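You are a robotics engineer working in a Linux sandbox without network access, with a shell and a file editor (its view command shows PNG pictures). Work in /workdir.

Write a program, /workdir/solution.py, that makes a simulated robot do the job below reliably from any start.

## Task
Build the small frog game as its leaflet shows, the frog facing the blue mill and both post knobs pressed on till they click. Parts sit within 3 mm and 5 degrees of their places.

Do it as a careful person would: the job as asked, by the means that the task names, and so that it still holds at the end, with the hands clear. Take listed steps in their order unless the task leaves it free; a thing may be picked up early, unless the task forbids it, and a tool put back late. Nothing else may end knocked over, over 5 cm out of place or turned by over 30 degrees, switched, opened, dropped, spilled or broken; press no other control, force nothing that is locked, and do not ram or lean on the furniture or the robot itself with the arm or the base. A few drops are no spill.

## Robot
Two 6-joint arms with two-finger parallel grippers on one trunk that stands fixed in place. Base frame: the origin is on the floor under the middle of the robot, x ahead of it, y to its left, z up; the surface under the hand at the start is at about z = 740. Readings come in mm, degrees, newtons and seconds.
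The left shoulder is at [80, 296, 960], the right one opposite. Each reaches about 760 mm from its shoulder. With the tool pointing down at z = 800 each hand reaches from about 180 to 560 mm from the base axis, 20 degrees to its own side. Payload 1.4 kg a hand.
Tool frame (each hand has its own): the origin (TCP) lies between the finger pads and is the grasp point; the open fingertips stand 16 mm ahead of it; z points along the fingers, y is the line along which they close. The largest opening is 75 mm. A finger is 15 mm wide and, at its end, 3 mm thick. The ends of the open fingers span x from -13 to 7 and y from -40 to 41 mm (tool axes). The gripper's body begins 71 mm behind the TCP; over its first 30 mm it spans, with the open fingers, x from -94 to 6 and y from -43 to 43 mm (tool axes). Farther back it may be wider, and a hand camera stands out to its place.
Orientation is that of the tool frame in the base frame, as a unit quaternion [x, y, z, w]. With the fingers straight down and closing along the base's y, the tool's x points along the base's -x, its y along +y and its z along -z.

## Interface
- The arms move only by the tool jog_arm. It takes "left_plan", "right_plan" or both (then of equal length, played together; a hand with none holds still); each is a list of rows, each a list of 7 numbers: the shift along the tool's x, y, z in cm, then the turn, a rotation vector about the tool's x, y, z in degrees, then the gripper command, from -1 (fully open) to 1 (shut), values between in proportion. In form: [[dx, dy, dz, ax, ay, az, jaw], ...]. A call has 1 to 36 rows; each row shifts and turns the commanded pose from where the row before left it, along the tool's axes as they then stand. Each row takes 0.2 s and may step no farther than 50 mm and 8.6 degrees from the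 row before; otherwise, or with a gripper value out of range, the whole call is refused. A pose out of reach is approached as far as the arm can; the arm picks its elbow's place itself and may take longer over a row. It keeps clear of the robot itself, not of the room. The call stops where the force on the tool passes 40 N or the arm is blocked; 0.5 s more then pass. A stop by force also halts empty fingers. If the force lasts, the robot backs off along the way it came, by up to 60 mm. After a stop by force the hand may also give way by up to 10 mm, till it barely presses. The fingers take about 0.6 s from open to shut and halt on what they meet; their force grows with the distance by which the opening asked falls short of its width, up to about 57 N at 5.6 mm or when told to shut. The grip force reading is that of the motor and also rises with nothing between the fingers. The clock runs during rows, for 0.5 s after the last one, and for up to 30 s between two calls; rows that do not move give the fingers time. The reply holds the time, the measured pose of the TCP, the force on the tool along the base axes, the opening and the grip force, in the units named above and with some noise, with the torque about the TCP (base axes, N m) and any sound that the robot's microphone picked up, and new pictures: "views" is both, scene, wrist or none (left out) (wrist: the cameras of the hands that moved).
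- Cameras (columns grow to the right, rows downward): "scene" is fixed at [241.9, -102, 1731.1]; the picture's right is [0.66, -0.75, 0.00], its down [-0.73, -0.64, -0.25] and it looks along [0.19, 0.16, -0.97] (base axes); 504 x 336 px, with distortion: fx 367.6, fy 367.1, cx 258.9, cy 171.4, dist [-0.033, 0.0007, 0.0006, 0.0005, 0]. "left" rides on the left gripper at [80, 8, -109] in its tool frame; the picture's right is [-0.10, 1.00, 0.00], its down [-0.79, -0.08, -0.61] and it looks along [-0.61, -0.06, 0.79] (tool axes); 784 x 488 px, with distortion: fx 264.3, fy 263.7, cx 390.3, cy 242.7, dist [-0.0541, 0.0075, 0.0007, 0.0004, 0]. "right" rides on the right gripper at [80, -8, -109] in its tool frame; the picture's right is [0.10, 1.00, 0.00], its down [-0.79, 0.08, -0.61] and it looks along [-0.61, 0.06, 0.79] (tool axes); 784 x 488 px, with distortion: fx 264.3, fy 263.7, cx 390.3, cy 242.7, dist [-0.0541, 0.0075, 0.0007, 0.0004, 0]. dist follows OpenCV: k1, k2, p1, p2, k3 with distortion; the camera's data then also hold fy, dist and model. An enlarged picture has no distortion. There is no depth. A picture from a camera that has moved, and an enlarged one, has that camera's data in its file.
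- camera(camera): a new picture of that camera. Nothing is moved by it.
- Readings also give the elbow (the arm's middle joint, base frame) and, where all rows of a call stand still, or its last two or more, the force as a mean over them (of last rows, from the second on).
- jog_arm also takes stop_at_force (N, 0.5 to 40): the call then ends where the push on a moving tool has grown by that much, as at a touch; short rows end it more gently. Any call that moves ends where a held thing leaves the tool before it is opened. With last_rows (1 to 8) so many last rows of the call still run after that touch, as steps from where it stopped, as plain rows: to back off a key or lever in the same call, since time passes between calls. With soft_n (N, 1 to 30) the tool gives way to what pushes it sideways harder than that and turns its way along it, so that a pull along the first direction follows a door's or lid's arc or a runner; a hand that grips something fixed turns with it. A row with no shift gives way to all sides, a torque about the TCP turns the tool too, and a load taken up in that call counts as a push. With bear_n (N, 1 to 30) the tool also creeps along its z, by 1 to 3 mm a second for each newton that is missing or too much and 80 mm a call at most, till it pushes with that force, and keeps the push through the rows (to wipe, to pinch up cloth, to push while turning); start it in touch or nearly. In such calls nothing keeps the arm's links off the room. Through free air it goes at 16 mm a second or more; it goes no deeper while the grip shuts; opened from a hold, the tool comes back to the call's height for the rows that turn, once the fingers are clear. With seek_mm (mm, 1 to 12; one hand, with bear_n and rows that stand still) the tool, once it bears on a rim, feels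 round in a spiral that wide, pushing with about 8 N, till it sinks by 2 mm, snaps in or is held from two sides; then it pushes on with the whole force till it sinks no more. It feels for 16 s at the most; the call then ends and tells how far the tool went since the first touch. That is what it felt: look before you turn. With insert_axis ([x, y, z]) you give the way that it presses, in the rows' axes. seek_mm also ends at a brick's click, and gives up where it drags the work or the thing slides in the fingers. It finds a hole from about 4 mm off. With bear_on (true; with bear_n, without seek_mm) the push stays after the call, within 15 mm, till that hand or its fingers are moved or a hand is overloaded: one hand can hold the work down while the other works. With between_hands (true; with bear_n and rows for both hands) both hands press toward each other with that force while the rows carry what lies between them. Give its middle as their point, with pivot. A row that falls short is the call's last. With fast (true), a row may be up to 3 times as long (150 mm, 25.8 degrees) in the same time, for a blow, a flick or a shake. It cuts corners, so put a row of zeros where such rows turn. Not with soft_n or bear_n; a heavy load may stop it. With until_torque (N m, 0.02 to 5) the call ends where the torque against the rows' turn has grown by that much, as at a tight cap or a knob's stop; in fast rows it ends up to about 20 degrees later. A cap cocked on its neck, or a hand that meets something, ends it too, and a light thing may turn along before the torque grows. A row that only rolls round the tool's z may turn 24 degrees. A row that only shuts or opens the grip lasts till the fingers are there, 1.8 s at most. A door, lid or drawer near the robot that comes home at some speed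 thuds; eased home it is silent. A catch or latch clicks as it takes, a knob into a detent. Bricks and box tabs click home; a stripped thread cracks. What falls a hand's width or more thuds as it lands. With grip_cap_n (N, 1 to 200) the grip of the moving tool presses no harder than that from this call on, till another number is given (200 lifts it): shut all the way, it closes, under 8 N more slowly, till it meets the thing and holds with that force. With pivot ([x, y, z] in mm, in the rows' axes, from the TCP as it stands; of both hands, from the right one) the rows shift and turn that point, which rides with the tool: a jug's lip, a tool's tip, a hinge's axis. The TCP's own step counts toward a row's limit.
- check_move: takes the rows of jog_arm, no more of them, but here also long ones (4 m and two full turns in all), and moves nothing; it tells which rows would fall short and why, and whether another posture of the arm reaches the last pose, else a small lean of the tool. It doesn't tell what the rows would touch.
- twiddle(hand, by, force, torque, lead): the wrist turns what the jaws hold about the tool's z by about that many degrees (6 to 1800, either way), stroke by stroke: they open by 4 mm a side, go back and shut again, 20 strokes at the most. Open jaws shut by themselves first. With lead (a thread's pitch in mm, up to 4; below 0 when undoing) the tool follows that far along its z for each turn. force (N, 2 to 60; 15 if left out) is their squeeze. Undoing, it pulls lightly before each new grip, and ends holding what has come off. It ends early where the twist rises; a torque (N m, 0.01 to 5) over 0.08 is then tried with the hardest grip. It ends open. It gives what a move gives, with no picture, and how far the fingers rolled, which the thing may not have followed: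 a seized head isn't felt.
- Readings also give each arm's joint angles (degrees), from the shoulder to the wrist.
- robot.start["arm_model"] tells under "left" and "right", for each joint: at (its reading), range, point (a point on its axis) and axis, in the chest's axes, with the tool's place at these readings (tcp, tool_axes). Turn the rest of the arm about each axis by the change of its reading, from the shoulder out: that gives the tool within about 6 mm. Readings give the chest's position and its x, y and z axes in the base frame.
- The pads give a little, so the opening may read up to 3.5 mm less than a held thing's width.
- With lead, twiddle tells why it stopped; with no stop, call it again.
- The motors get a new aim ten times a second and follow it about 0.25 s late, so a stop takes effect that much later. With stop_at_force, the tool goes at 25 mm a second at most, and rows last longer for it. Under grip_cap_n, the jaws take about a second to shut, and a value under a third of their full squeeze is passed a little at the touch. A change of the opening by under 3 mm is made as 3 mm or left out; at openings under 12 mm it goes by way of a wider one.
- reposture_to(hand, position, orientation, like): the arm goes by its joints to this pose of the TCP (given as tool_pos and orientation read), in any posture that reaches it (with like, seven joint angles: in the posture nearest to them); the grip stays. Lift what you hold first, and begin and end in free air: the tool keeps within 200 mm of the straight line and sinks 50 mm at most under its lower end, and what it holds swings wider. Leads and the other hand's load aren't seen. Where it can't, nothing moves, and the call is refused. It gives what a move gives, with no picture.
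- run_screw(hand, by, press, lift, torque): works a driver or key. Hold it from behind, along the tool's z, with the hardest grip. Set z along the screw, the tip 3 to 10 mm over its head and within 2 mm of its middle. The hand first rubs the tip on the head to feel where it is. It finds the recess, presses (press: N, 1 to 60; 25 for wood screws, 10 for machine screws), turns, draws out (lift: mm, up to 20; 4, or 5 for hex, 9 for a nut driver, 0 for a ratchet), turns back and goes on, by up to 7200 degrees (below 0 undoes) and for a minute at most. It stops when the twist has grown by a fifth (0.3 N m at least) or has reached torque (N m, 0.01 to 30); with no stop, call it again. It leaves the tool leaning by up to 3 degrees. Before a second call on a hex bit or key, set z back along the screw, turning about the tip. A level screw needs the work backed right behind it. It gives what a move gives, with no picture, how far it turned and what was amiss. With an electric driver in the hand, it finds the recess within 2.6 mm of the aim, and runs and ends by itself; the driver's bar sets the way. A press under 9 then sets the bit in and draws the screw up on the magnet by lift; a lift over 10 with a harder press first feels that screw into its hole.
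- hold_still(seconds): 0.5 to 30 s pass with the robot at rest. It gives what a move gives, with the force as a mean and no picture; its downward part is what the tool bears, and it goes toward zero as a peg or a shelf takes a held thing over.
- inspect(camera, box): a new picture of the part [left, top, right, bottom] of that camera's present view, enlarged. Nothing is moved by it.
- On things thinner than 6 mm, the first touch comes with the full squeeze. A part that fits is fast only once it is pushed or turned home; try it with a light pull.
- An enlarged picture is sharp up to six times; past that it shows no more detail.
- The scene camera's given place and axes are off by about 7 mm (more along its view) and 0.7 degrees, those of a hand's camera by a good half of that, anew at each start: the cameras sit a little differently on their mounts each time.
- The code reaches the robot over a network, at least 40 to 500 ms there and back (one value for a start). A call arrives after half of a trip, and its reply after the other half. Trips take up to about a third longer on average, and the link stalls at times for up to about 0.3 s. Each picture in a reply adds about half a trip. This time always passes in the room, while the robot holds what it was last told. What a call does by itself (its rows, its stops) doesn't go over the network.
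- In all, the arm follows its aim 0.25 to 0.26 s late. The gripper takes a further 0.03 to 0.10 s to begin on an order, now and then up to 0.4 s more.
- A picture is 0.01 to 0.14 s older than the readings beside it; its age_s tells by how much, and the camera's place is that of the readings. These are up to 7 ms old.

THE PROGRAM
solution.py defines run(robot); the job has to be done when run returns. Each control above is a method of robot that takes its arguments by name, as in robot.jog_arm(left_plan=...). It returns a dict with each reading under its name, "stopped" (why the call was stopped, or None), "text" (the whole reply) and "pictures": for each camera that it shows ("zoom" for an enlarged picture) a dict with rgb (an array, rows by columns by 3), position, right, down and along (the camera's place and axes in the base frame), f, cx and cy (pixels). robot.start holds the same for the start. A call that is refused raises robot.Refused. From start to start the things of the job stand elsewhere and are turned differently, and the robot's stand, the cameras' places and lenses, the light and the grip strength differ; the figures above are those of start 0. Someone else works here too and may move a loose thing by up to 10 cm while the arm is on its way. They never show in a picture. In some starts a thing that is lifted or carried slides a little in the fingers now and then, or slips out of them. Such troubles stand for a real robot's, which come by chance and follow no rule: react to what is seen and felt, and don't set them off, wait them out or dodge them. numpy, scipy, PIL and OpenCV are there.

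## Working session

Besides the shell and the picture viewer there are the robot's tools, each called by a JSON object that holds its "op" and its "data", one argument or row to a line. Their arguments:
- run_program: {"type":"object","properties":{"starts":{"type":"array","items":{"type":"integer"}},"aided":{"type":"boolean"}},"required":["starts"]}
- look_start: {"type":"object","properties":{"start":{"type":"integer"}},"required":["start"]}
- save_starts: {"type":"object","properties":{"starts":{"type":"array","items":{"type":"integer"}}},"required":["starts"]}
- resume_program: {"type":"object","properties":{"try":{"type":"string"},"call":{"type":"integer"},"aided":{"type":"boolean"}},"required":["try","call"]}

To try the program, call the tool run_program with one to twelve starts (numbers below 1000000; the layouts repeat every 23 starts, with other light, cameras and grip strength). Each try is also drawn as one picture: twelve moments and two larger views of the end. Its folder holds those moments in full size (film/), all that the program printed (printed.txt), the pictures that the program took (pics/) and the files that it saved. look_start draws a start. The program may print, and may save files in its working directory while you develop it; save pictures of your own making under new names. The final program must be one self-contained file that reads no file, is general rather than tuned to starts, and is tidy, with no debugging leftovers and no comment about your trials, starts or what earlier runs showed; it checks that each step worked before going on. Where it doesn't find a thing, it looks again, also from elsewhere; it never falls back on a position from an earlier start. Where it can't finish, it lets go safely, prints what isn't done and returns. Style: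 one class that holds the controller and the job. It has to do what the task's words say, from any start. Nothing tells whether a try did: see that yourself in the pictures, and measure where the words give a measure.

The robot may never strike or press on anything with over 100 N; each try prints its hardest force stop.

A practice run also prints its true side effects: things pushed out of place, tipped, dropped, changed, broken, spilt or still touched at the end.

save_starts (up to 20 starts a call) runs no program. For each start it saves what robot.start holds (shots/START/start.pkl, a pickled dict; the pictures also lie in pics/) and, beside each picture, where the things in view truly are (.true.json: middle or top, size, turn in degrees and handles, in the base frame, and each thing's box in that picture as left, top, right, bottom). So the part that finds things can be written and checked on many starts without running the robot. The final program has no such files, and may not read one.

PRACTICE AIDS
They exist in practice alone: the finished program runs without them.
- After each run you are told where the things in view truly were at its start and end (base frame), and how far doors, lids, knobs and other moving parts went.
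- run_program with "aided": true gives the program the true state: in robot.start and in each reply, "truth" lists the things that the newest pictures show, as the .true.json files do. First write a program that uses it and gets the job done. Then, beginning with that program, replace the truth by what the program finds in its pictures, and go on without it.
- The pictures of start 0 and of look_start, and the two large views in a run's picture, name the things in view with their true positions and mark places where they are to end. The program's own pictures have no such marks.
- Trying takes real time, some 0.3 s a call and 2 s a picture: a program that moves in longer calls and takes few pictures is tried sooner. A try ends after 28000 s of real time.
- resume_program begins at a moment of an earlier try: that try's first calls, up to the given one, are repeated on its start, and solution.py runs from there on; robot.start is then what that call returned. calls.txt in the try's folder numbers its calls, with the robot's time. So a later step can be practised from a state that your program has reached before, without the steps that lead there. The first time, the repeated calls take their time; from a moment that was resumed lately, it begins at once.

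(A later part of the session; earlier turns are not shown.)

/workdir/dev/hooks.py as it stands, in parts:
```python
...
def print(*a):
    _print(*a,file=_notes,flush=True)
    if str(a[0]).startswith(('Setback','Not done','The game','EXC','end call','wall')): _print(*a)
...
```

{"op": "run_program", "data": {
  "starts": [238,239,240,241,242,243,244,245]
}}

```text
start 238: the program ran to its end; ended at 1543 s after 714 calls; force stops 0; side effects: none; picture: runs/057_start238/film.png
truly, at the start (base frame, mm): small frog game base middle [467.0, -70.0, 818.0], turned -95.0 degrees; brass frog middle [640.0, -317.0, 764.0], turned -178.0 degrees; blue mill middle [658.0, -234.0, 753.0], turned 152.0 degrees; yellow bridge middle [464.0, -333.0, 760.0], turned 1.0 degrees; sloping side board middle [523.0, 125.0, 785.0], turned 6.0 degrees; yellow bridge middle [599.0, -251.0, 760.0], turned -112.0 degrees; sloping side board middle [519.0, 162.0, 785.0], turned 6.0 degrees; lettered back board middle [515.0, 200.0, 794.0], turned 6.0 degrees; top rail middle [323.0, -38.0, 746.0], turned 96.0 degrees; yellow sun middle [482.0, -209.0, 757.0], turned -89.0 degrees; post knob middle [384.0, 246.0, 753.0], turned 125.0 degrees; post knob middle [384.0, 79.0, 753.0], turned 62.0 degrees; peg holder middle [399.0, -264.0, 752.0], turned -91.0 degrees; board holder middle [519.0, 162.0, 754.0], turned 6.0 degrees
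truly, at the end (base frame, mm): small frog game base middle [467.0, -70.0, 818.0], turned -95.0 degrees; brass frog middle [492.0, -71.0, 797.0], turned -94.0 degrees; blue mill middle [417.0, -65.0, 807.0], turned -95.0 degrees; yellow bridge middle [412.0, -123.0, 794.0], turned 85.0 degrees; sloping side board middle [475.0, 29.0, 820.0], turned -5.0 degrees; yellow bridge middle [422.0, -8.0, 794.0], turned -95.0 degrees; sloping side board middle [458.0, -168.0, 820.0], turned -5.0 degrees; lettered back board middle [551.0, -76.0, 829.0], turned 85.0 degrees; top rail middle [551.0, -76.0, 881.0], turned -95.0 degrees; yellow sun middle [551.0, -76.0, 903.0], turned -95.0 degrees; post knob middle [559.0, 22.0, 901.0], turned 64.0 degrees; post knob middle [542.0, -175.0, 901.0], turned 165.0 degrees; peg holder middle [399.0, -264.0, 752.0], turned -91.0 degrees; board holder middle [518.0, 157.0, 754.0], turned 6.0 degrees
Setback: not found: knob
Setback: the sun does not lie as it seemed to
The game is built.

start 239: the program ran to its end; ended at 1087 s after 526 calls; force stops 0; side effects: none; picture: runs/057_start239/film.png
truly, at the start (base frame, mm): small frog game base middle [405.0, 70.0, 818.0], turned -90.0 degrees; brass frog middle [547.0, 83.0, 764.0], turned 86.0 degrees; blue mill middle [577.0, -192.0, 753.0], turned 161.0 degrees; yellow bridge middle [285.0, 115.0, 760.0], turned -92.0 degrees; sloping side board middle [379.0, 240.0, 785.0], turned -24.0 degrees; yellow bridge middle [225.0, 185.0, 760.0], turned -59.0 degrees; sloping side board middle [395.0, 274.0, 785.0], turned -24.0 degrees; lettered back board middle [410.0, 309.0, 794.0], turned -24.0 degrees; top rail middle [265.0, 65.0, 746.0],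 turned -89.0 degrees; yellow sun middle [229.0, -48.0, 766.0], turned 60.0 degrees; post knob middle [247.0, 278.0, 753.0], turned 173.0 degrees; post knob middle [214.0, 84.0, 753.0], turned 168.0 degrees; board holder middle [395.0, 274.0, 754.0], turned -24.0 degrees; peg holder middle [365.0, -110.0, 752.0], turned -90.0 degrees; piston wing nut middle [380.0, 620.0, 751.0], turned -90.0 degrees; brass follower middle [290.0, 650.0, 745.0], turned -90.0 degrees
truly, at the end (base frame, mm): small frog game base middle [405.0, 70.0, 818.0], turned -90.0 degrees; brass frog middle [430.0, 69.0, 797.0], turned -90.0 degrees; blue mill middle [356.0, 69.0, 807.0], turned -90.0 degrees; yellow bridge middle [355.0, 11.0, 794.0], turned -90.0 degrees; sloping side board middle [405.0, 169.0, 820.0], turned 0.0 degrees; yellow bridge middle [355.0, 128.0, 794.0], turned 90.0 degrees; sloping side board middle [405.0, -30.0, 820.0], turned 0.0 degrees; lettered back board middle [490.0, 69.0, 829.0], turned 90.0 degrees; top rail middle [489.0, 70.0, 881.0], turned -90.0 degrees; yellow sun middle [489.0, 70.0, 903.0], turned 91.0 degrees; post knob middle [489.0, 169.0, 901.0], turned 79.0 degrees; post knob middle [489.0, -29.0, 901.0], turned 40.0 degrees; board holder middle [395.0, 275.0, 754.0], turned -23.0 degrees; peg holder middle [365.0, -110.0, 752.0], turned -90.0 degrees; scrap tray middle [500.0, 620.0, 753.0], turned -90.0 degrees
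Setback: the knob is not where it was
The game is built.

start 240: the program ran to its end; ended at 1041 s after 526 calls; force stops 0; side effects: none; picture: runs/057_start240/film.png
truly, at the start (base frame, mm): small frog game base middle [451.0, -151.0, 818.0], turned 180.0 degrees; brass frog middle [280.0, -380.0, 764.0], turned 0.0 degrees; blue mill middle [607.0, -268.0, 753.0], turned -114.0 degrees; yellow bridge middle [550.0, -355.0, 760.0], turned -119.0 degrees; sloping side board middle [472.0, 44.0, 785.0], turned -16.0 degrees; yellow bridge middle [266.0, -296.0, 760.0], turned -74.0 degrees; sloping side board middle [483.0, 80.0, 785.0], turned -16.0 degrees; lettered back board middle [493.0, 117.0, 794.0], turned -16.0 degrees; top rail middle [303.0, -130.0, 746.0], turned -92.0 degrees; yellow sun middle [390.0, -406.0, 766.0], turned -134.0 degrees; post knob middle [342.0, 60.0, 753.0], turned 132.0 degrees; post knob middle [378.0, 205.0, 753.0], turned -3.0 degrees; board holder middle [483.0, 80.0, 754.0], turned -16.0 degrees; peg holder middle [432.0, -303.0, 752.0], turned -91.0 degrees
truly, at the end (base frame, mm): small frog game base middle [451.0, -151.0, 818.0], turned 180.0 degrees; brass frog middle [451.0, -175.0, 797.0], turned 180.0 degrees; blue mill middle [450.0, -101.0, 807.0], turned 0.0 degrees; yellow bridge middle [393.0, -101.0, 794.0], turned 0.0 degrees; sloping side board middle [352.0, -151.0, 820.0], turned -90.0 degrees; yellow bridge middle [509.0, -101.0, 794.0], turned 180.0 degrees; sloping side board middle [550.0, -151.0, 820.0], turned -90.0 degrees; lettered back board middle [452.0, -235.0, 829.0], turned 0.0 degrees; top rail middle [450.0, -235.0, 881.0], turned 180.0 degrees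; yellow sun middle [450.0, -235.0, 903.0], turned -180.0 degrees; post knob middle [352.0, -235.0, 901.0], turned 94.0 degrees; post knob middle [550.0, -235.0, 901.0], turned -54.0 degrees; peg holder middle [432.0, -303.0, 752.0], turned -91.0 degrees; scrap tray middle [550.0, 420.0, 753.0], turned -90.0 degrees; board holder middle [482.0, 80.0, 754.0], turned -16.0 degrees
Setback: the frog is not where it was
The game is built.

start 241: the program ran to its end; ended at 1182 s after 562 calls; force stops 0; side effects: none; picture: runs/057_start241/film.png
truly, at the start (base frame, mm): small frog game base middle [505.0, 20.0, 818.0], turned -90.0 degrees; brass frog middle [504.0, -232.0, 764.0], turned 14.0 degrees; blue mill middle [646.0, -91.0, 753.0], turned -65.0 degrees; yellow bridge middle [432.0, -254.0, 760.0], turned -83.0 degrees; sloping side board middle [552.0, 197.0, 785.0], turned -2.0 degrees; yellow bridge middle [316.0, -121.0, 760.0], turned 106.0 degrees; sloping side board middle [553.0, 235.0, 785.0], turned -2.0 degrees; lettered back board middle [554.0, 273.0, 794.0], turned -2.0 degrees; top rail middle [371.0, 20.0, 746.0], turned -92.0 degrees; yellow sun middle [588.0, -135.0, 752.0], turned 7.0 degrees; post knob middle [324.0, -23.0, 753.0], turned 60.0 degrees; post knob middle [467.0, 341.0, 753.0], turned 172.0 degrees; peg holder middle [465.0, -160.0, 752.0], turned -90.0 degrees; board holder middle [553.0, 235.0, 754.0], turned -2.0 degrees
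truly, at the end (base frame, mm): small frog game base middle [460.0, 15.0, 818.0], turned -89.0 degrees; brass frog middle [485.0, 16.0, 797.0], turned -89.0 degrees; blue mill middle [410.0, 13.0, 807.0], turned 91.0 degrees; yellow bridge middle [411.0, -44.0, 794.0], turned 91.0 degrees; sloping side board middle [459.0, 114.0, 820.0], turned 1.0 degrees; yellow bridge middle [409.0, 73.0, 794.0], turned 91.0 degrees; sloping side board middle [461.0, -84.0, 820.0], turned 1.0 degrees; lettered back board middle [544.0, 16.0, 829.0], turned -89.0 degrees; top rail middle [544.0, 17.0, 881.0], turned 91.0 degrees; yellow sun middle [545.0, 17.0, 903.0], turned 91.0 degrees; post knob middle [545.0, -83.0, 901.0], turned 105.0 degrees; post knob middle [542.0, 115.0, 901.0], turned -20.0 degrees; peg holder middle [466.0, -165.0, 752.0], turned -92.0 degrees; board holder middle [553.0, 235.0, 754.0], turned -1.0 degrees; piston wing nut middle [480.0, 570.0, 751.0], turned -90.0 degrees; piston spacer middle [390.0, 700.0, 752.0], turned -90.0 degrees
Setback: the rail is not where it was
Setback: the sun does not lie as it seemed to
The game is built.

start 242: the program ran to its end; ended at 1219 s after 639 calls; force stops 0; side effects: none; picture: runs/057_start242/film.png
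truly, at the start (base frame, mm): small frog game base middle [472.0, -83.0, 818.0], turned -89.0 degrees; brass frog middle [263.0, 1.0, 763.0], turned 5.0 degrees; blue mill middle [406.0, -365.0, 753.0], turned 95.0 degrees; yellow bridge middle [474.0, -341.0, 760.0], turned -54.0 degrees; sloping side board middle [535.0, 70.0, 785.0], turned 5.0 degrees; yellow bridge middle [648.0, -308.0, 760.0], turned -144.0 degrees; sloping side board middle [532.0, 108.0, 785.0], turned 5.0 degrees; lettered back board middle [528.0, 146.0, 794.0], turned 5.0 degrees; top rail middle [318.0, -60.0, 746.0], turned -98.0 degrees; yellow sun middle [597.0, -254.0, 766.0], turned 34.0 degrees; post knob middle [413.0, 232.0, 753.0], turned 7.0 degrees; post knob middle [307.0, 190.0, 753.0], turned -138.0 degrees; peg holder middle [415.0, -260.0, 752.0], turned -90.0 degrees; board holder middle [532.0, 108.0, 754.0], turned 5.0 degrees
truly, at the end (base frame, mm): small frog game base middle [439.0, -82.0, 818.0], turned -86.0 degrees; brass frog middle [464.0, -81.0, 797.0], turned -86.0 degrees; blue mill middle [389.0, -86.0, 807.0], turned -86.0 degrees; yellow bridge middle [393.0, -143.0, 794.0], turned 94.0 degrees; sloping side board middle [445.0, -181.0, 820.0], turned 4.0 degrees; yellow bridge middle [385.0, -28.0, 794.0], turned -86.0 degrees; sloping side board middle [433.0, 17.0, 820.0], turned 4.0 degrees; lettered back board middle [523.0, -78.0, 829.0], turned -86.0 degrees; top rail middle [522.0, -76.0, 881.0], turned 94.0 degrees; yellow sun middle [522.0, -75.0, 903.0], turned 94.0 degrees; post knob middle [516.0, 22.0, 901.0], turned 39.0 degrees; post knob middle [529.0, -175.0, 901.0], turned 34.0 degrees; peg holder middle [415.0, -260.0,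 752.0], turned -90.0 degrees; brass follower middle [340.0, 500.0, 745.0], turned -90.0 degrees; piston wing nut middle [430.0, 470.0, 751.0], turned -90.0 degrees; piston spacer middle [340.0, 600.0, 752.0], turned -90.0 degrees
The game is built.

start 243: the program ran to its end; ended at 1050 s after 485 calls; force stops 0; side effects: none; picture: runs/057_start243/film.png
truly, at the start (base frame, mm): small frog game base middle [455.0, 20.0, 818.0], turned -90.0 degrees; brass frog middle [443.0, -230.0, 764.0], turned -100.0 degrees; blue mill middle [602.0, 8.0, 753.0], turned 105.0 degrees; yellow bridge middle [523.0, -189.0, 765.0], turned -107.0 degrees; sloping side board middle [503.0, 172.0, 785.0], turned 5.0 degrees; yellow bridge middle [606.0, -231.0, 760.0], turned -144.0 degrees; sloping side board middle [500.0, 210.0, 785.0], turned 5.0 degrees; lettered back board middle [496.0, 248.0, 794.0], turned 5.0 degrees; top rail middle [310.0, 51.0, 746.0], turned -85.0 degrees; yellow sun middle [354.0, -234.0, 766.0], turned 104.0 degrees; post knob middle [517.0, 324.0, 753.0], turned -25.0 degrees; post knob middle [431.0, 312.0, 753.0], turned 17.0 degrees; peg holder middle [415.0, -145.0, 752.0], turned -90.0 degrees; board holder middle [500.0, 210.0, 754.0], turned 5.0 degrees
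truly, at the end (base frame, mm): small frog game base middle [455.0, 20.0, 818.0], turned -90.0 degrees; brass frog middle [479.0, 20.0, 797.0], turned -90.0 degrees; blue mill middle [406.0, 21.0, 807.0], turned 90.0 degrees; yellow bridge middle [405.0, -39.0, 794.0], turned -91.0 degrees; sloping side board middle [455.0, -79.0, 820.0], turned 0.0 degrees; yellow bridge middle [405.0, 77.0, 794.0], turned -90.0 degrees; sloping side board middle [454.0, 119.0, 820.0], turned 0.0 degrees; lettered back board middle [540.0, 18.0, 829.0], turned -90.0 degrees; top rail middle [539.0, 19.0, 881.0], turned -90.0 degrees; yellow sun middle [539.0, 19.0, 903.0], turned 90.0 degrees; post knob middle [539.0, -79.0, 901.0], turned -28.0 degrees; post knob middle [539.0, 119.0, 901.0], turned 130.0 degrees; peg holder middle [415.0, -145.0, 752.0], turned -90.0 degrees; board holder middle [499.0, 212.0, 754.0], turned 5.0 degrees; piston wing nut middle [430.0, 570.0, 751.0], turned -90.0 degrees; scrap tray middle [550.0, 570.0, 753.0], turned -90.0 degrees
The game is built.

start 244: the program ran to its end; ended at 1061 s after 545 calls; force stops 0; side effects: none; picture: runs/057_start244/film.png
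truly, at the start (base frame, mm): small frog game base middle [498.0, 0.0, 818.0], turned -89.0 degrees; brass frog middle [367.0, -255.0, 764.0], turned 40.0 degrees; blue mill middle [640.0, -27.0, 753.0], turned 160.0 degrees; yellow bridge middle [509.0, -229.0, 760.0], turned -135.0 degrees; sloping side board middle [500.0, 149.0, 785.0], turned 3.0 degrees; yellow bridge middle [446.0, -240.0, 760.0], turned 167.0 degrees; sloping side board middle [498.0, 187.0, 785.0], turned 3.0 degrees; lettered back board middle [496.0, 225.0, 794.0], turned 3.0 degrees; top rail middle [369.0, 24.0, 746.0], turned 89.0 degrees; yellow sun middle [645.0, -245.0, 766.0], turned 52.0 degrees; post knob middle [476.0, 278.0, 753.0], turned -144.0 degrees; post knob middle [372.0, 178.0, 753.0], turned -57.0 degrees; peg holder middle [465.0, -160.0, 752.0], turned -90.0 degrees; brass follower middle [390.0, 600.0, 745.0], turned -90.0 degrees; piston wing nut middle [480.0, 570.0, 751.0], turned -90.0 degrees; piston spacer middle [390.0, 700.0, 752.0], turned -90.0 degrees
truly, at the end (base frame, mm): small frog game base middle [436.0, -4.0, 818.0], turned -89.0 degrees; brass frog middle [461.0, -3.0, 797.0], turned -89.0 degrees; blue mill middle [385.0, -5.0, 807.0], turned 91.0 degrees; yellow bridge middle [384.0, 53.0, 794.0], turned -88.0 degrees; sloping side board middle [438.0, -103.0, 820.0], turned 1.0 degrees; yellow bridge middle [388.0, -64.0, 794.0], turned -89.0 degrees; sloping side board middle [433.0, 94.0, 820.0], turned 1.0 degrees; lettered back board middle [520.0, -3.0, 829.0], turned -88.0 degrees; top rail middle [520.0, -3.0, 881.0], turned 91.0 degrees; yellow sun middle [520.0, -3.0, 903.0], turned 92.0 degrees; post knob middle [517.0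, 97.0, 901.0], turned 13.0 degrees; post knob middle [522.0, -101.0, 901.0], turned -96.0 degrees; peg holder middle [465.0, -160.0, 752.0], turned -90.0 degrees; board holder middle [498.0, 188.0, 754.0], turned 3.0 degrees; brass follower middle [390.0, 600.0, 745.0], turned -90.0 degrees; piston wing nut middle [480.0, 570.0, 751.0], turned -90.0 degrees
The game is built.

start 245: the program ran to its end; ended at 1089 s after 553 calls; force stops 0; side effects: none; picture: runs/057_start245/film.png
truly, at the start (base frame, mm): small frog game base middle [450.0, -111.0, 818.0], turned -91.0 degrees; brass frog middle [420.0, -412.0, 764.0], turned 44.0 degrees; blue mill middle [607.0, -211.0, 753.0], turned -131.0 degrees; yellow bridge middle [279.0, -251.0, 763.0], turned 28.0 degrees; sloping side board middle [474.0, 62.0, 785.0], turned -8.0 degrees; yellow bridge middle [578.0, -346.0, 760.0], turned -178.0 degrees; sloping side board middle [479.0, 100.0, 785.0], turned -8.0 degrees; lettered back board middle [484.0, 138.0, 794.0], turned -8.0 degrees; top rail middle [303.0, -148.0, 746.0], turned -78.0 degrees; yellow sun middle [344.0, -389.0, 766.0], turned 167.0 degrees; post knob middle [299.0, 60.0, 753.0], turned -28.0 degrees; post knob middle [366.0, 82.0, 753.0], turned 33.0 degrees; brass follower middle [340.0, 450.0, 745.0], turned -90.0 degrees; peg holder middle [415.0, -310.0, 752.0], turned -90.0 degrees; piston wing nut middle [430.0, 420.0, 751.0], turned -90.0 degrees; piston spacer middle [340.0, 550.0, 752.0], turned -90.0 degrees
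truly, at the end (base frame, mm): small frog game base middle [451.0, -111.0, 818.0], turned -91.0 degrees; brass frog middle [475.0, -112.0, 797.0], turned -90.0 degrees; blue mill middle [401.0, -109.0, 807.0], turned -91.0 degrees; yellow bridge middle [402.0, -53.0, 794.0], turned -90.0 degrees; sloping side board middle [452.0, -12.0, 820.0], turned -1.0 degrees; yellow bridge middle [400.0, -168.0, 794.0], turned -91.0 degrees; sloping side board middle [449.0, -210.0, 820.0], turned 0.0 degrees; lettered back board middle [535.0, -112.0, 829.0], turned 89.0 degrees; top rail middle [535.0, -111.0, 881.0], turned 90.0 degrees; yellow sun middle [536.0, -111.0, 903.0], turned 90.0 degrees; post knob middle [536.0, -13.0, 901.0], turned -93.0 degrees; post knob middle [534.0, -211.0, 901.0], turned 139.0 degrees; brass follower middle [340.0, 450.0, 745.0], turned -90.0 degrees; peg holder middle [415.0, -310.0, 752.0], turned -90.0 degrees; piston wing nut middle [430.0, 420.0, 751.0], turned -90.0 degrees; piston spacer middle [340.0, 550.0, 752.0], turned -90.0 degrees
The game is built.
```

{"op": "run_program", "data": {
  "starts": [246,247,248,249,250,251,252,253]
}}

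```text
start 246: the program ran to its end; ended at 1206 s after 563 calls; force stops 0; side effects: none; picture: runs/058_start246/film.png
truly, at the start (base frame, mm): small frog game base middle [432.0, -98.0, 818.0], turned 176.0 degrees; brass frog middle [407.0, -356.0, 764.0], turned 64.0 degrees; blue mill middle [570.0, -382.0, 753.0], turned -122.0 degrees; yellow bridge middle [216.0, -263.0, 746.0], turned 50.0 degrees; sloping side board middle [457.0, 52.0, 785.0], turned -6.0 degrees; yellow bridge middle [226.0, -323.0, 760.0], turned -161.0 degrees; sloping side board middle [461.0, 90.0, 785.0], turned -6.0 degrees; lettered back board middle [465.0, 128.0, 794.0], turned -6.0 degrees; top rail middle [267.0, -59.0, 746.0], turned -93.0 degrees; yellow sun middle [520.0, -314.0, 766.0], turned -145.0 degrees; post knob middle [261.0, 107.0, 753.0], turned -8.0 degrees; post knob middle [494.0, 202.0, 753.0], turned 58.0 degrees; piston wing nut middle [380.0, 470.0, 751.0], turned -90.0 degrees; brass follower middle [290.0, 500.0, 745.0], turned -90.0 degrees; peg holder middle [365.0, -260.0, 752.0], turned -90.0 degrees; piston spacer middle [290.0, 600.0, 752.0], turned -90.0 degrees
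truly, at the end (base frame, mm): small frog game base middle [421.0, -70.0, 818.0], turned 176.0 degrees; brass frog middle [419.0, -95.0, 797.0], turned 176.0 degrees; blue mill middle [424.0, -21.0, 807.0], turned -4.0 degrees; yellow bridge middle [482.0, -25.0, 794.0], turned -4.0 degrees; sloping side board middle [322.0, -63.0, 820.0], turned -94.0 degrees; yellow bridge middle [366.0, -16.0, 794.0], turned 175.0 degrees; sloping side board middle [519.0, -78.0, 820.0], turned -94.0 degrees; lettered back board middle [414.0, -154.0, 829.0], turned -4.0 degrees; top rail middle [414.0, -154.0, 881.0], turned 176.0 degrees; yellow sun middle [414.0, -154.0, 903.0], turned 176.0 degrees; post knob middle [316.0, -146.0, 901.0], turned 34.0 degrees; post knob middle [513.0, -161.0, 901.0], turned -31.0 degrees; peg holder middle [365.0, -260.0, 752.0], turned -90.0 degrees; scrap tray middle [500.0, 470.0, 753.0], turned -90.0 degrees; board holder middle [461.0, 91.0, 754.0], turned -7.0 degrees
The game is built.

start 247: the program ran to its end; ended at 1153 s after 489 calls; force stops 0; side effects: none; picture: runs/058_start247/film.png
truly, at the start (base frame, mm): small frog game base middle [466.0, -96.0, 818.0], turned -1.0 degrees; brass frog middle [383.0, -346.0, 764.0], turned 101.0 degrees; blue mill middle [613.0, -355.0, 753.0], turned 124.0 degrees; yellow bridge middle [281.0, -227.0, 760.0], turned 112.0 degrees; sloping side board middle [431.0, 41.0, 785.0], turned -9.0 degrees; yellow bridge middle [614.0, -203.0, 760.0], turned -65.0 degrees; sloping side board middle [437.0, 78.0, 785.0], turned -9.0 degrees; lettered back board middle [442.0, 116.0, 794.0], turned -9.0 degrees; top rail middle [305.0, -54.0, 746.0], turned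 -83.0 degrees; yellow sun middle [613.0, 3.0, 766.0], turned -62.0 degrees; post knob middle [396.0, 267.0, 753.0], turned 60.0 degrees; post knob middle [586.0, 89.0, 753.0], turned -131.0 degrees; brass follower middle [340.0, 500.0, 745.0], turned -90.0 degrees; piston wing nut middle [430.0, 470.0, 751.0], turned -90.0 degrees; piston spacer middle [340.0, 600.0, 752.0], turned -90.0 degrees; peg holder middle [415.0, -260.0, 752.0], turned -90.0 degrees
truly, at the end (base frame, mm): small frog game base middle [466.0, -96.0, 818.0], turned -1.0 degrees; brass frog middle [467.0, -71.0, 797.0], turned -1.0 degrees; blue mill middle [465.0, -147.0, 807.0], turned 179.0 degrees; yellow bridge middle [407.0, -146.0, 794.0], turned 179.0 degrees; sloping side board middle [367.0, -96.0, 820.0], turned 89.0 degrees; yellow bridge middle [524.0, -146.0, 794.0], turned -1.0 degrees; sloping side board middle [565.0, -96.0, 820.0], turned 90.0 degrees; lettered back board middle [467.0, -13.0, 829.0], turned -1.0 degrees; top rail middle [466.0, -13.0, 881.0], turned 179.0 degrees; yellow sun middle [467.0, -13.0, 903.0], turned -1.0 degrees; post knob middle [368.0, -11.0, 901.0], turned 27.0 degrees; post knob middle [566.0, -13.0, 901.0], turned -135.0 degrees; peg holder middle [415.0, -260.0, 752.0], turned -90.0 degrees; scrap tray middle [550.0, 470.0, 753.0], turned -90.0 degrees; board holder middle [436.0, 76.0, 754.0], turned -9.0 degrees
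The game is built.

start 248: the program ran to its end; ended at 1610 s after 793 calls; force stops 0; side effects: none; picture: runs/058_start248/film.png
truly, at the start (base frame, mm): small frog game base middle [555.0, 20.0, 818.0], turned -90.0 degrees; brass frog middle [552.0, -201.0, 764.0], turned -124.0 degrees; blue mill middle [652.0, -219.0, 753.0], turned -89.0 degrees; yellow bridge middle [434.0, 36.0, 746.0], turned -92.0 degrees; sloping side board middle [556.0, 192.0, 785.0], turned 17.0 degrees; yellow bridge middle [416.0, -241.0, 760.0], turned -113.0 degrees; sloping side board middle [545.0, 228.0, 785.0], turned 17.0 degrees; lettered back board middle [534.0, 264.0, 794.0], turned 17.0 degrees; top rail middle [400.0, 42.0, 746.0], turned -90.0 degrees; yellow sun middle [702.0, -15.0, 766.0], turned -155.0 degrees; post knob middle [406.0, 330.0, 753.0], turned 95.0 degrees; post knob middle [401.0, 279.0, 753.0], turned 126.0 degrees; board holder middle [545.0, 228.0, 754.0], turned 17.0 degrees; peg holder middle [533.0, -140.0, 752.0], turned -91.0 degrees
truly, at the end (base frame, mm): small frog game base middle [470.0, 17.0, 818.0], turned -90.0 degrees; brass frog middle [495.0, 17.0, 797.0], turned -90.0 degrees; blue mill middle [421.0, 17.0, 807.0], turned 90.0 degrees; yellow bridge middle [421.0, 75.0, 794.0], turned 90.0 degrees; sloping side board middle [469.0, 116.0, 820.0], turned 0.0 degrees; yellow bridge middle [420.0, -40.0, 794.0], turned -90.0 degrees; sloping side board middle [469.0, -82.0, 820.0], turned 0.0 degrees; lettered back board middle [554.0, 16.0, 829.0], turned -90.0 degrees; top rail middle [554.0, 16.0, 881.0], turned -90.0 degrees; yellow sun middle [554.0, 16.0, 903.0], turned 89.0 degrees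; post knob middle [554.0, 116.0, 901.0], turned -168.0 degrees; post knob middle [554.0, -82.0, 901.0], turned 150.0 degrees; board holder middle [544.0, 231.0, 754.0], turned 16.0 degrees; brass follower middle [440.0, 600.0, 745.0], turned -90.0 degrees; peg holder middle [533.0, -140.0, 752.0], turned -91.0 degrees; piston wing nut middle [530.0, 570.0, 751.0], turned -90.0 degrees
Setback: the bridge was not between the fingers as it should be
Setback: the left arm does not reach
Setback: the right arm was stopped on its way
Setback: the right arm was stopped on its way
The game is built.

start 249: the program ran to its end; ended at 1296 s after 551 calls; force stops 0; side effects: none; picture: runs/058_start249/film.png
truly, at the start (base frame, mm): small frog game base middle [466.0, 1.0, 818.0], turned -93.0 degrees; brass frog middle [306.0, 7.0, 777.0], turned 131.0 degrees; blue mill middle [601.0, 163.0, 753.0], turned 104.0 degrees; yellow bridge middle [532.0, -231.0, 760.0], turned -158.0 degrees; sloping side board middle [475.0, 173.0, 785.0], turned -7.0 degrees; yellow bridge middle [381.0, -245.0, 760.0], turned -93.0 degrees; sloping side board middle [479.0, 211.0, 785.0], turned -7.0 degrees; lettered back board middle [484.0, 249.0, 794.0], turned -7.0 degrees; top rail middle [312.0, 10.0, 746.0], turned -90.0 degrees; yellow sun middle [610.0, -23.0, 766.0], turned -131.0 degrees; post knob middle [307.0, 276.0, 753.0], turned -98.0 degrees; post knob middle [598.0, 61.0, 753.0], turned -169.0 degrees; peg holder middle [415.0, -160.0, 752.0], turned -90.0 degrees; board holder middle [479.0, 211.0, 754.0], turned -7.0 degrees
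truly, at the end (base frame, mm): small frog game base middle [423.0, 4.0, 818.0], turned -93.0 degrees; brass frog middle [448.0, 2.0, 797.0], turned -93.0 degrees; blue mill middle [373.0, 7.0, 807.0], turned 87.0 degrees; yellow bridge middle [376.0, 64.0, 794.0], turned -93.0 degrees; sloping side board middle [428.0, 102.0, 820.0], turned -3.0 degrees; yellow bridge middle [370.0, -51.0, 794.0], turned -93.0 degrees; sloping side board middle [418.0, -95.0, 820.0], turned -3.0 degrees; lettered back board middle [507.0, -2.0, 829.0], turned -93.0 degrees; top rail middle [507.0, -2.0, 881.0], turned 87.0 degrees; yellow sun middle [507.0, -2.0, 903.0], turned -93.0 degrees; post knob middle [512.0, 98.0, 901.0], turned 127.0 degrees; post knob middle [501.0, -100.0, 901.0], turned -142.0 degrees; peg holder middle [415.0, -160.0, 752.0], turned -90.0 degrees; board holder middle [479.0, 210.0, 754.0], turned -7.0 degrees; piston wing nut middle [430.0, 570.0, 751.0], turned -90.0 degrees; scrap tray middle [550.0, 570.0, 753.0], turned -90.0 degrees
Setback: no hand can get at the knob
Setback: the knob cannot be got at as it seems to lie
Setback: no hand can get at the knob
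Setback: the rail is not where it was
The game is built.

start 250: the program ran to its end; ended at 1465 s after 593 calls; force stops 0; side effects: none; picture: runs/058_start250/film.png
truly, at the start (base frame, mm): small frog game base middle [505.0, -80.0, 818.0], turned -90.0 degrees; brass frog middle [421.0, -326.0, 764.0], turned 98.0 degrees; blue mill middle [316.0, -354.0, 753.0], turned -177.0 degrees; yellow bridge middle [374.0, -44.0, 766.0], turned 179.0 degrees; sloping side board middle [451.0, 120.0, 785.0], turned 4.0 degrees; yellow bridge middle [647.0, -138.0, 760.0], turned 79.0 degrees; sloping side board middle [449.0, 158.0, 785.0], turned 4.0 degrees; lettered back board middle [446.0, 195.0, 794.0], turned 4.0 degrees; top rail middle [362.0, -80.0, 746.0], turned -90.0 degrees; yellow sun middle [637.0, -186.0, 766.0], turned -161.0 degrees; post knob middle [335.0, 134.0, 753.0], turned -66.0 degrees; post knob middle [317.0, 17.0, 753.0], turned 57.0 degrees; peg holder middle [465.0, -260.0, 752.0], turned -90.0 degrees; board holder middle [449.0, 158.0, 754.0], turned 4.0 degrees
truly, at the end (base frame, mm): small frog game base middle [482.0, -82.0, 818.0], turned -96.0 degrees; brass frog middle [507.0, -85.0, 797.0], turned -96.0 degrees; blue mill middle [432.0, -79.0, 807.0], turned -95.0 degrees; yellow bridge middle [438.0, -19.0, 794.0], turned 84.0 degrees; sloping side board middle [492.0, 16.0, 820.0], turned -6.0 degrees; yellow bridge middle [426.0, -135.0, 794.0], turned 84.0 degrees; sloping side board middle [473.0, -180.0, 820.0], turned -5.0 degrees; lettered back board middle [566.0, -89.0, 829.0], turned 84.0 degrees; top rail middle [565.0, -90.0, 881.0], turned 85.0 degrees; yellow sun middle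 [565.0, -90.0, 903.0], turned -95.0 degrees; post knob middle [575.0, 8.0, 901.0], turned 123.0 degrees; post knob middle [556.0, -189.0, 901.0], turned -88.0 degrees; brass follower middle [390.0, 500.0, 745.0], turned -90.0 degrees; peg holder middle [465.0, -260.0, 752.0], turned -90.0 degrees; piston wing nut middle [480.0, 470.0, 751.0], turned -90.0 degrees; board holder middle [448.0, 152.0, 754.0], turned 4.0 degrees
Setback: the knob is not where it was
The game is built.

start 251: the program ran to its end; ended at 1255 s after 553 calls; force stops 0; side effects: none; picture: runs/058_start251/film.png
truly, at the start (base frame, mm): small frog game base middle [451.0, -34.0, 818.0], turned -80.0 degrees; brass frog middle [357.0, -282.0, 759.0], turned -31.0 degrees; blue mill middle [571.0, -265.0, 753.0], turned -67.0 degrees; yellow bridge middle [223.0, 21.0, 760.0], turned 72.0 degrees; sloping side board middle [391.0, 168.0, 785.0], turned -13.0 degrees; yellow bridge middle [241.0, -38.0, 763.0], turned 176.0 degrees; sloping side board middle [399.0, 205.0, 785.0], turned -13.0 degrees; lettered back board middle [408.0, 242.0, 794.0], turned -13.0 degrees; top rail middle [298.0, 0.0, 746.0], turned -86.0 degrees; yellow sun middle [286.0, -273.0, 766.0], turned -49.0 degrees; post knob middle [239.0, 189.0, 753.0], turned 58.0 degrees; post knob middle [263.0, 254.0, 753.0], turned -117.0 degrees; peg holder middle [365.0, -210.0, 752.0], turned -90.0 degrees; board holder middle [399.0, 205.0, 754.0], turned -13.0 degrees; frog game leaflet middle [700.0, 19.0, 873.0], turned -97.0 degrees
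truly, at the end (base frame, mm): small frog game base middle [452.0, -34.0, 818.0], turned -79.0 degrees; brass frog middle [476.0, -29.0, 797.0], turned -78.0 degrees; blue mill middle [403.0, -42.0, 807.0], turned -79.0 degrees; yellow bridge middle [414.0, -100.0, 794.0], turned 101.0 degrees; sloping side board middle [434.0, 63.0, 820.0], turned 11.0 degrees; yellow bridge middle [392.0, 13.0, 794.0], turned -79.0 degrees; sloping side board middle [471.0, -131.0, 820.0], turned 11.0 degrees; lettered back board middle [534.0, -19.0, 829.0], turned -79.0 degrees; top rail middle [534.0, -17.0, 881.0], turned -79.0 degrees; yellow sun middle [534.0, -17.0, 903.0], turned -79.0 degrees; post knob middle [553.0, -115.0, 901.0], turned -124.0 degrees; post knob middle [515.0, 79.0, 901.0], turned -28.0 degrees; peg holder middle [365.0, -210.0, 752.0], turned -90.0 degrees; board holder middle [399.0, 205.0, 754.0], turned -13.0 degrees; piston wing nut middle [380.0, 520.0, 751.0], turned -90.0 degrees; brass follower middle [290.0, 550.0, 745.0], turned -90.0 degrees
The game is built.

start 252: the program ran to its end; ended at 1504 s after 688 calls; force stops 0; side effects: none; picture: runs/058_start252/film.png
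truly, at the start (base frame, mm): small frog game base middle [455.0, -130.0, 818.0], turned -90.0 degrees; brass frog middle [444.0, -407.0, 764.0], turned -41.0 degrees; blue mill middle [574.0, -336.0, 753.0], turned 107.0 degrees; yellow bridge middle [329.0, -190.0, 746.0], turned 70.0 degrees; sloping side board middle [368.0, 22.0, 785.0], turned 9.0 degrees; yellow bridge middle [581.0, -228.0, 760.0], turned 76.0 degrees; sloping side board middle [362.0, 60.0, 785.0], turned 9.0 degrees; lettered back board middle [357.0, 98.0, 794.0], turned 9.0 degrees; top rail middle [293.0, -133.0, 746.0], turned -96.0 degrees; yellow sun middle [558.0, -405.0, 766.0], turned 65.0 degrees; post knob middle [530.0, 145.0, 753.0], turned 156.0 degrees; post knob middle [590.0, -48.0, 753.0], turned 11.0 degrees; board holder middle [362.0, 60.0, 754.0], turned 9.0 degrees; peg holder middle [415.0, -310.0, 752.0], turned -90.0 degrees
truly, at the end (base frame, mm): small frog game base middle [430.0, -131.0, 818.0], turned -92.0 degrees; brass frog middle [455.0, -132.0, 797.0], turned -92.0 degrees; blue mill middle [380.0, -128.0, 807.0], turned 88.0 degrees; yellow bridge middle [378.0, -187.0, 794.0], turned 88.0 degrees; sloping side board middle [427.0, -230.0, 820.0], turned -2.0 degrees; yellow bridge middle [382.0, -71.0, 794.0], turned 88.0 degrees; sloping side board middle [433.0, -32.0, 820.0], turned -2.0 degrees; lettered back board middle [514.0, -132.0, 829.0], turned 88.0 degrees; top rail middle [514.0, -134.0, 881.0], turned 88.0 degrees; yellow sun middle [514.0, -133.0, 903.0], turned 88.0 degrees; post knob middle [517.0, -34.0, 901.0], turned 154.0 degrees; post knob middle [511.0, -232.0, 901.0], turned -135.0 degrees; brass follower middle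 [340.0, 450.0, 745.0], turned -90.0 degrees; peg holder middle [415.0, -310.0, 752.0], turned -90.0 degrees; piston wing nut middle [430.0, 420.0, 751.0], turned -90.0 degrees; scrap tray middle [550.0, 420.0, 753.0], turned -90.0 degrees
Setback: the bridge is not where it was
Setback: the base has been moved
The game is built.

start 253: the program ran to its end; ended at 1592 s after 624 calls; force stops 0; side effects: none; picture: runs/058_start253/film.png
truly, at the start (base frame, mm): small frog game base middle [455.0, 20.0, 818.0], turned -90.0 degrees; brass frog middle [477.0, -213.0, 765.0], turned -116.0 degrees; blue mill middle [301.0, -242.0, 753.0], turned -146.0 degrees; yellow bridge middle [335.0, 41.0, 763.0], turned 122.0 degrees; sloping side board middle [452.0, 225.0, 785.0], turned 7.0 degrees; yellow bridge middle [617.0, -80.0, 760.0], turned 89.0 degrees; sloping side board middle [447.0, 263.0, 785.0], turned 7.0 degrees; lettered back board middle [442.0, 301.0, 794.0], turned 7.0 degrees; top rail middle [298.0, 69.0, 746.0], turned -87.0 degrees; yellow sun middle [593.0, 33.0, 766.0], turned -24.0 degrees; post knob middle [584.0, 109.0, 753.0], turned 119.0 degrees; post knob middle [355.0, 161.0, 753.0], turned 141.0 degrees; board holder middle [447.0, 263.0, 754.0], turned 7.0 degrees; peg holder middle [449.0, -151.0, 752.0], turned -83.0 degrees; piston wing nut middle [430.0, 570.0, 751.0], turned -90.0 degrees; brass follower middle [340.0, 600.0, 745.0], turned -90.0 degrees
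truly, at the end (base frame, mm): small frog game base middle [432.0, 22.0, 818.0], turned -94.0 degrees; brass frog middle [456.0, 19.0, 797.0], turned -94.0 degrees; blue mill middle [382.0, 24.0, 807.0], turned -95.0 degrees; yellow bridge middle [387.0, 83.0, 794.0], turned 86.0 degrees; sloping side board middle [438.0, 120.0, 820.0], turned -5.0 degrees; yellow bridge middle [378.0, -32.0, 794.0], turned -94.0 degrees; sloping side board middle [425.0, -77.0, 820.0], turned -4.0 degrees; lettered back board middle [515.0, 14.0, 829.0], turned -94.0 degrees; top rail middle [516.0, 15.0, 881.0], turned 86.0 degrees; yellow sun middle [516.0, 15.0, 903.0], turned -94.0 degrees; post knob middle [508.0, -84.0, 901.0], turned -150.0 degrees; post knob middle [523.0, 114.0, 901.0], turned -58.0 degrees; board holder middle [447.0, 264.0, 754.0], turned 8.0 degrees; peg holder middle [449.0, -151.0, 752.0], turned -83.0 degrees; brass follower middle [340.0, 600.0, 745.0], turned -90.0 degrees; piston wing nut middle [430.0, 570.0, 751.0], turned -90.0 degrees
The game is built.
```

```bash
cd /workdir && md5sum solution.py dev/final_c.py runs/057_start238/solution.py runs/058_start253/solution.py && python3 - <<'E'
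import numpy as np
# x y yaw: base | frog | mill | bridge | side | bridge | side | back | rail | sun | knob | knob
D={
238:"467 -70 -95|492 -71 -94|417 -65 -95|412 -123 85|475 29 -5|422 -8 -95|458 -168 -5|551 -76 85|551 -76 -95|551 -76 -95|559 22 0|542 -175 0",
239:"405 70 -90|430 69 -90|356 69 -90|355 11 -90|405 169 0|355 128 90|405 -30 0|490 69 90|489 70 -90|489 70 91|489 169 0|489 -29 0",
240:"451 -151 180|451 -175 180|450 -101 0|393 -101 0|352 -151 -90|509 -101 180|550 -151 -90|452 -235 0|450 -235 180|450 -235 -180|352 -235 0|550 -235 0",
241:"460 15 -89|485 16 -89|410 13 91|411 -44 91|459 114 1|409 73 91|461 -84 1|544 16 -89|544 17 91|545 17 91|545 -83 0|542 115 0",
242:"439 -82 -86|464 -81 -86|389 -86 -86|393 -143 94|445 -181 4|385 -28 -86|433 17 4|523 -78 -86|522 -76 94|522 -75 94|516 22 0|529 -175 0",
243:"455 20 -90|479 20 -90|406 21 90|405 -39 -91|455 -79 0|405 77 -90|454 119 0|540 18 -90|539 19 -90|539 19 90|539 -79 0|539 119 0",
244:"436 -4 -89|461 -3 -89|385 -5 91|384 53 -88|438 -103 1|388 -64 -89|433 94 1|520 -3 -88|520 -3 91|520 -3 92|517 97 0|522 -101 0",
245:"451 -111 -91|475 -112 -90|401 -109 -91|402 -53 -90|452 -12 -1|400 -168 -91|449 -210 0|535 -112 89|535 -111 90|536 -111 90|536 -13 0|534 -211 0",
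246:"421 -70 176|419 -95 176|424 -21 -4|482 -25 -4|322 -63 -94|366 -16 175|519 -78 -94|414 -154 -4|414 -154 176|414 -154 176|316 -146 0|513 -161 0",
247:"466 -96 -1|467 -71 -1|465 -147 179|407 -146 179|367 -96 89|524 -146 -1|565 -96 90|467 -13 -1|466 -13 179|467 -13 -1|368 -11 0|566 -13 0",
248:"470 17 -90|495 17 -90|421 17 90|421 75 90|469 116 0|420 -40 -90|469 -82 0|554 16 -90|554 16 -90|554 16 89|554 116 0|554 -82 0",
249:"423 4 -93|448 2 -93|373 7 87|376 64 -93|428 102 -3|370 -51 -93|418 -95 -3|507 -2 -93|507 -2 87|507 -2 -93|512 98 0|501 -100 0",
250:"482 -82 -96|507 -85 -96|432 -79 -95|438 -19 84|492 16 -6|426 -135 84|473 -180 -5|566 -89 84|565 -90 85|565 -90 -95|575 8 0|556 -189 0",
251:"452 -34 -79|476 -29 -78|403 -42 -79|414 -100 101|434 63 11|392 13 -79|471 -131 11|534 -19 -79|534 -17 -79|534 -17 -79|553 -115 0|515 79 0",
252:"430 -131 -92|455 -132 -92|380 -128 88|378 -187 88|427 -230 -2|382 -71 88|433 -32 -2|514 -132 88|514 -134 88|514 -133 88|517 -34 0|511 -232 0",
253:"432 22 -94|456 19 -94|382 24 -95|387 83 86|438 120 -5|378 -32 -94|425 -77 -4|515 14 -94|516 15 86|516 15 -94|508 -84 0|523 114 0"}
S=[(0,25,0,360),(0,-50,0,180),(58,-50,0,180),(99,0,90,360),(58,-50,0,180),(99,0,90,360),(0,84,0,180),(0,84,0,180),(0,84,0,180),(99,84,0,1),(99,84,0,1)]
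for k,s in D.items():
    P=np.array([r.split() for r in s.split('|')],float); b=P[0]; a=np.radians(b[2]); R=np.array([[np.cos(a),np.sin(a)],[-np.sin(a),np.cos(a)]])
    e=[];t=[]
    for p,(x,y,w,m) in zip(P[1:],S):
        q=R@(p[:2]-b[:2]); e.append(np.hypot(abs(q[0])-x,q[1]-y)); t.append(abs((p[2]-b[2]-w+m/2)%m-m/2))
    print(k,'worst %.1f mm, %.0f deg'%(max(e),max(t)))
E
cat runs/05[78]_*/printed.txt | sort | uniq -c | sort -rn; grep -l Setback runs/05[78]_*/printed.txt | wc -l
```

```text
494794daf20dc1562815dd9c6fb00fd4  solution.py
494794daf20dc1562815dd9c6fb00fd4  dev/final_c.py
494794daf20dc1562815dd9c6fb00fd4  runs/057_start238/solution.py
494794daf20dc1562815dd9c6fb00fd4  runs/058_start253/solution.py
238 worst 1.4 mm, 1 deg
239 worst 1.4 mm, 1 deg
240 worst 1.0 mm, 0 deg
241 worst 1.1 mm, 0 deg
242 worst 1.9 mm, 0 deg
243 worst 2.2 mm, 1 deg
244 worst 1.6 mm, 1 deg
245 worst 1.8 mm, 1 deg
246 worst 1.3 mm, 1 deg
247 worst 1.8 mm, 1 deg
248 worst 1.0 mm, 1 deg
249 worst 1.6 mm, 0 deg
250 worst 2.2 mm, 1 deg
251 worst 1.5 mm, 1 deg
252 worst 1.9 mm, 0 deg
253 worst 2.3 mm, 1 deg
     16 The game is built.
      2 Setback: the sun does not lie as it seemed to
      2 Setback: the right arm was stopped on its way
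      2 Setback: the rail is not where it was
      2 Setback: the knob is not where it was
      2 Setback: no hand can get at the knob
      1 Setback: the left arm does not reach
      1 Setback: the knob cannot be got at as it seems to lie
      1 Setback: the frog is not where it was
      1 Setback: the bridge was not between the fingers as it should be
      1 Setback: the bridge is not where it was
      1 Setback: the base has been moved
      1 Setback: not found: knob
8
```

View /workdir/runs/058_start253/film.png

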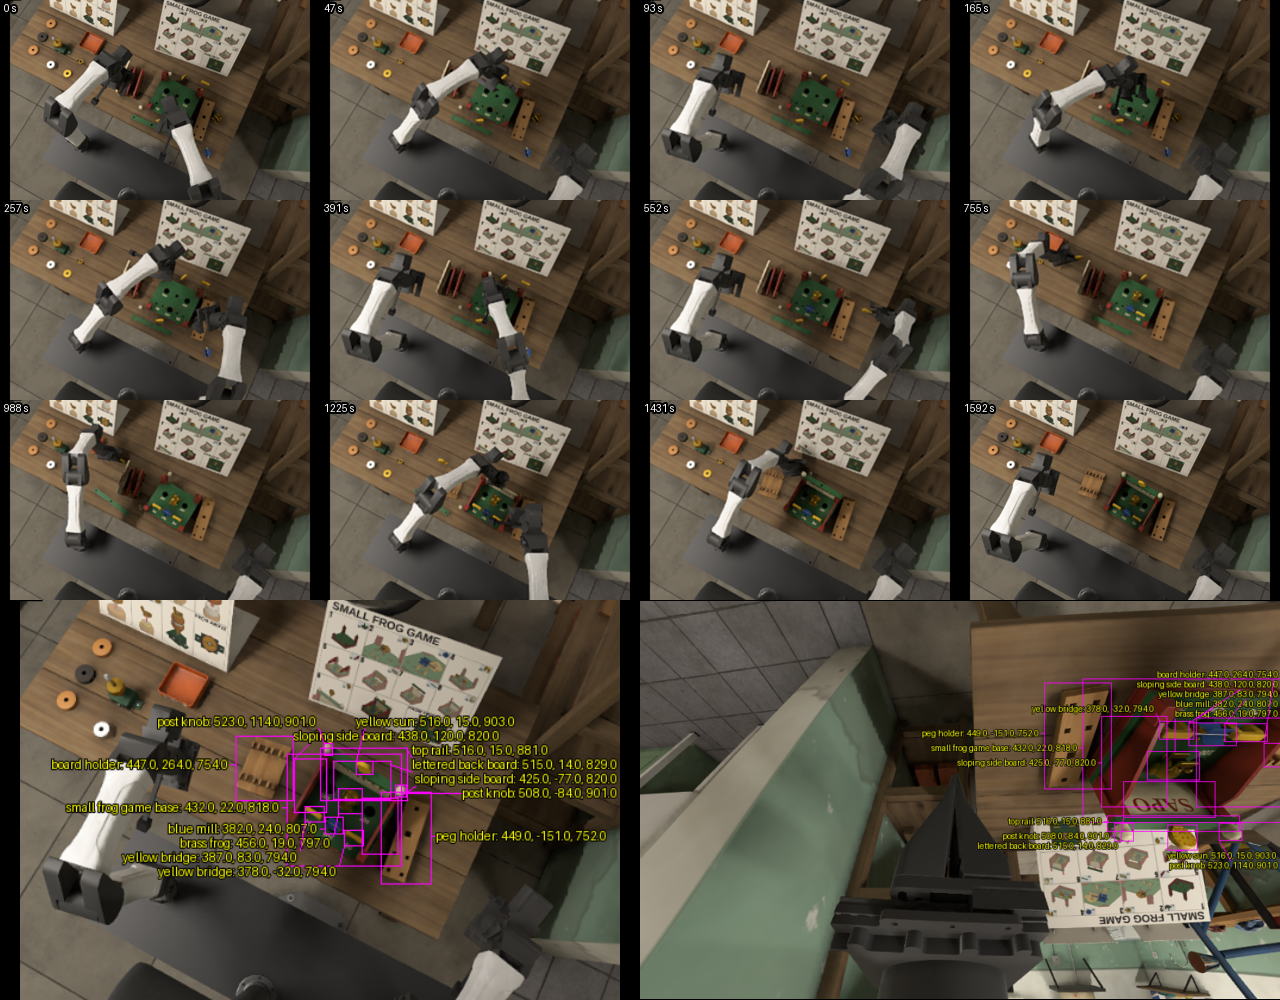

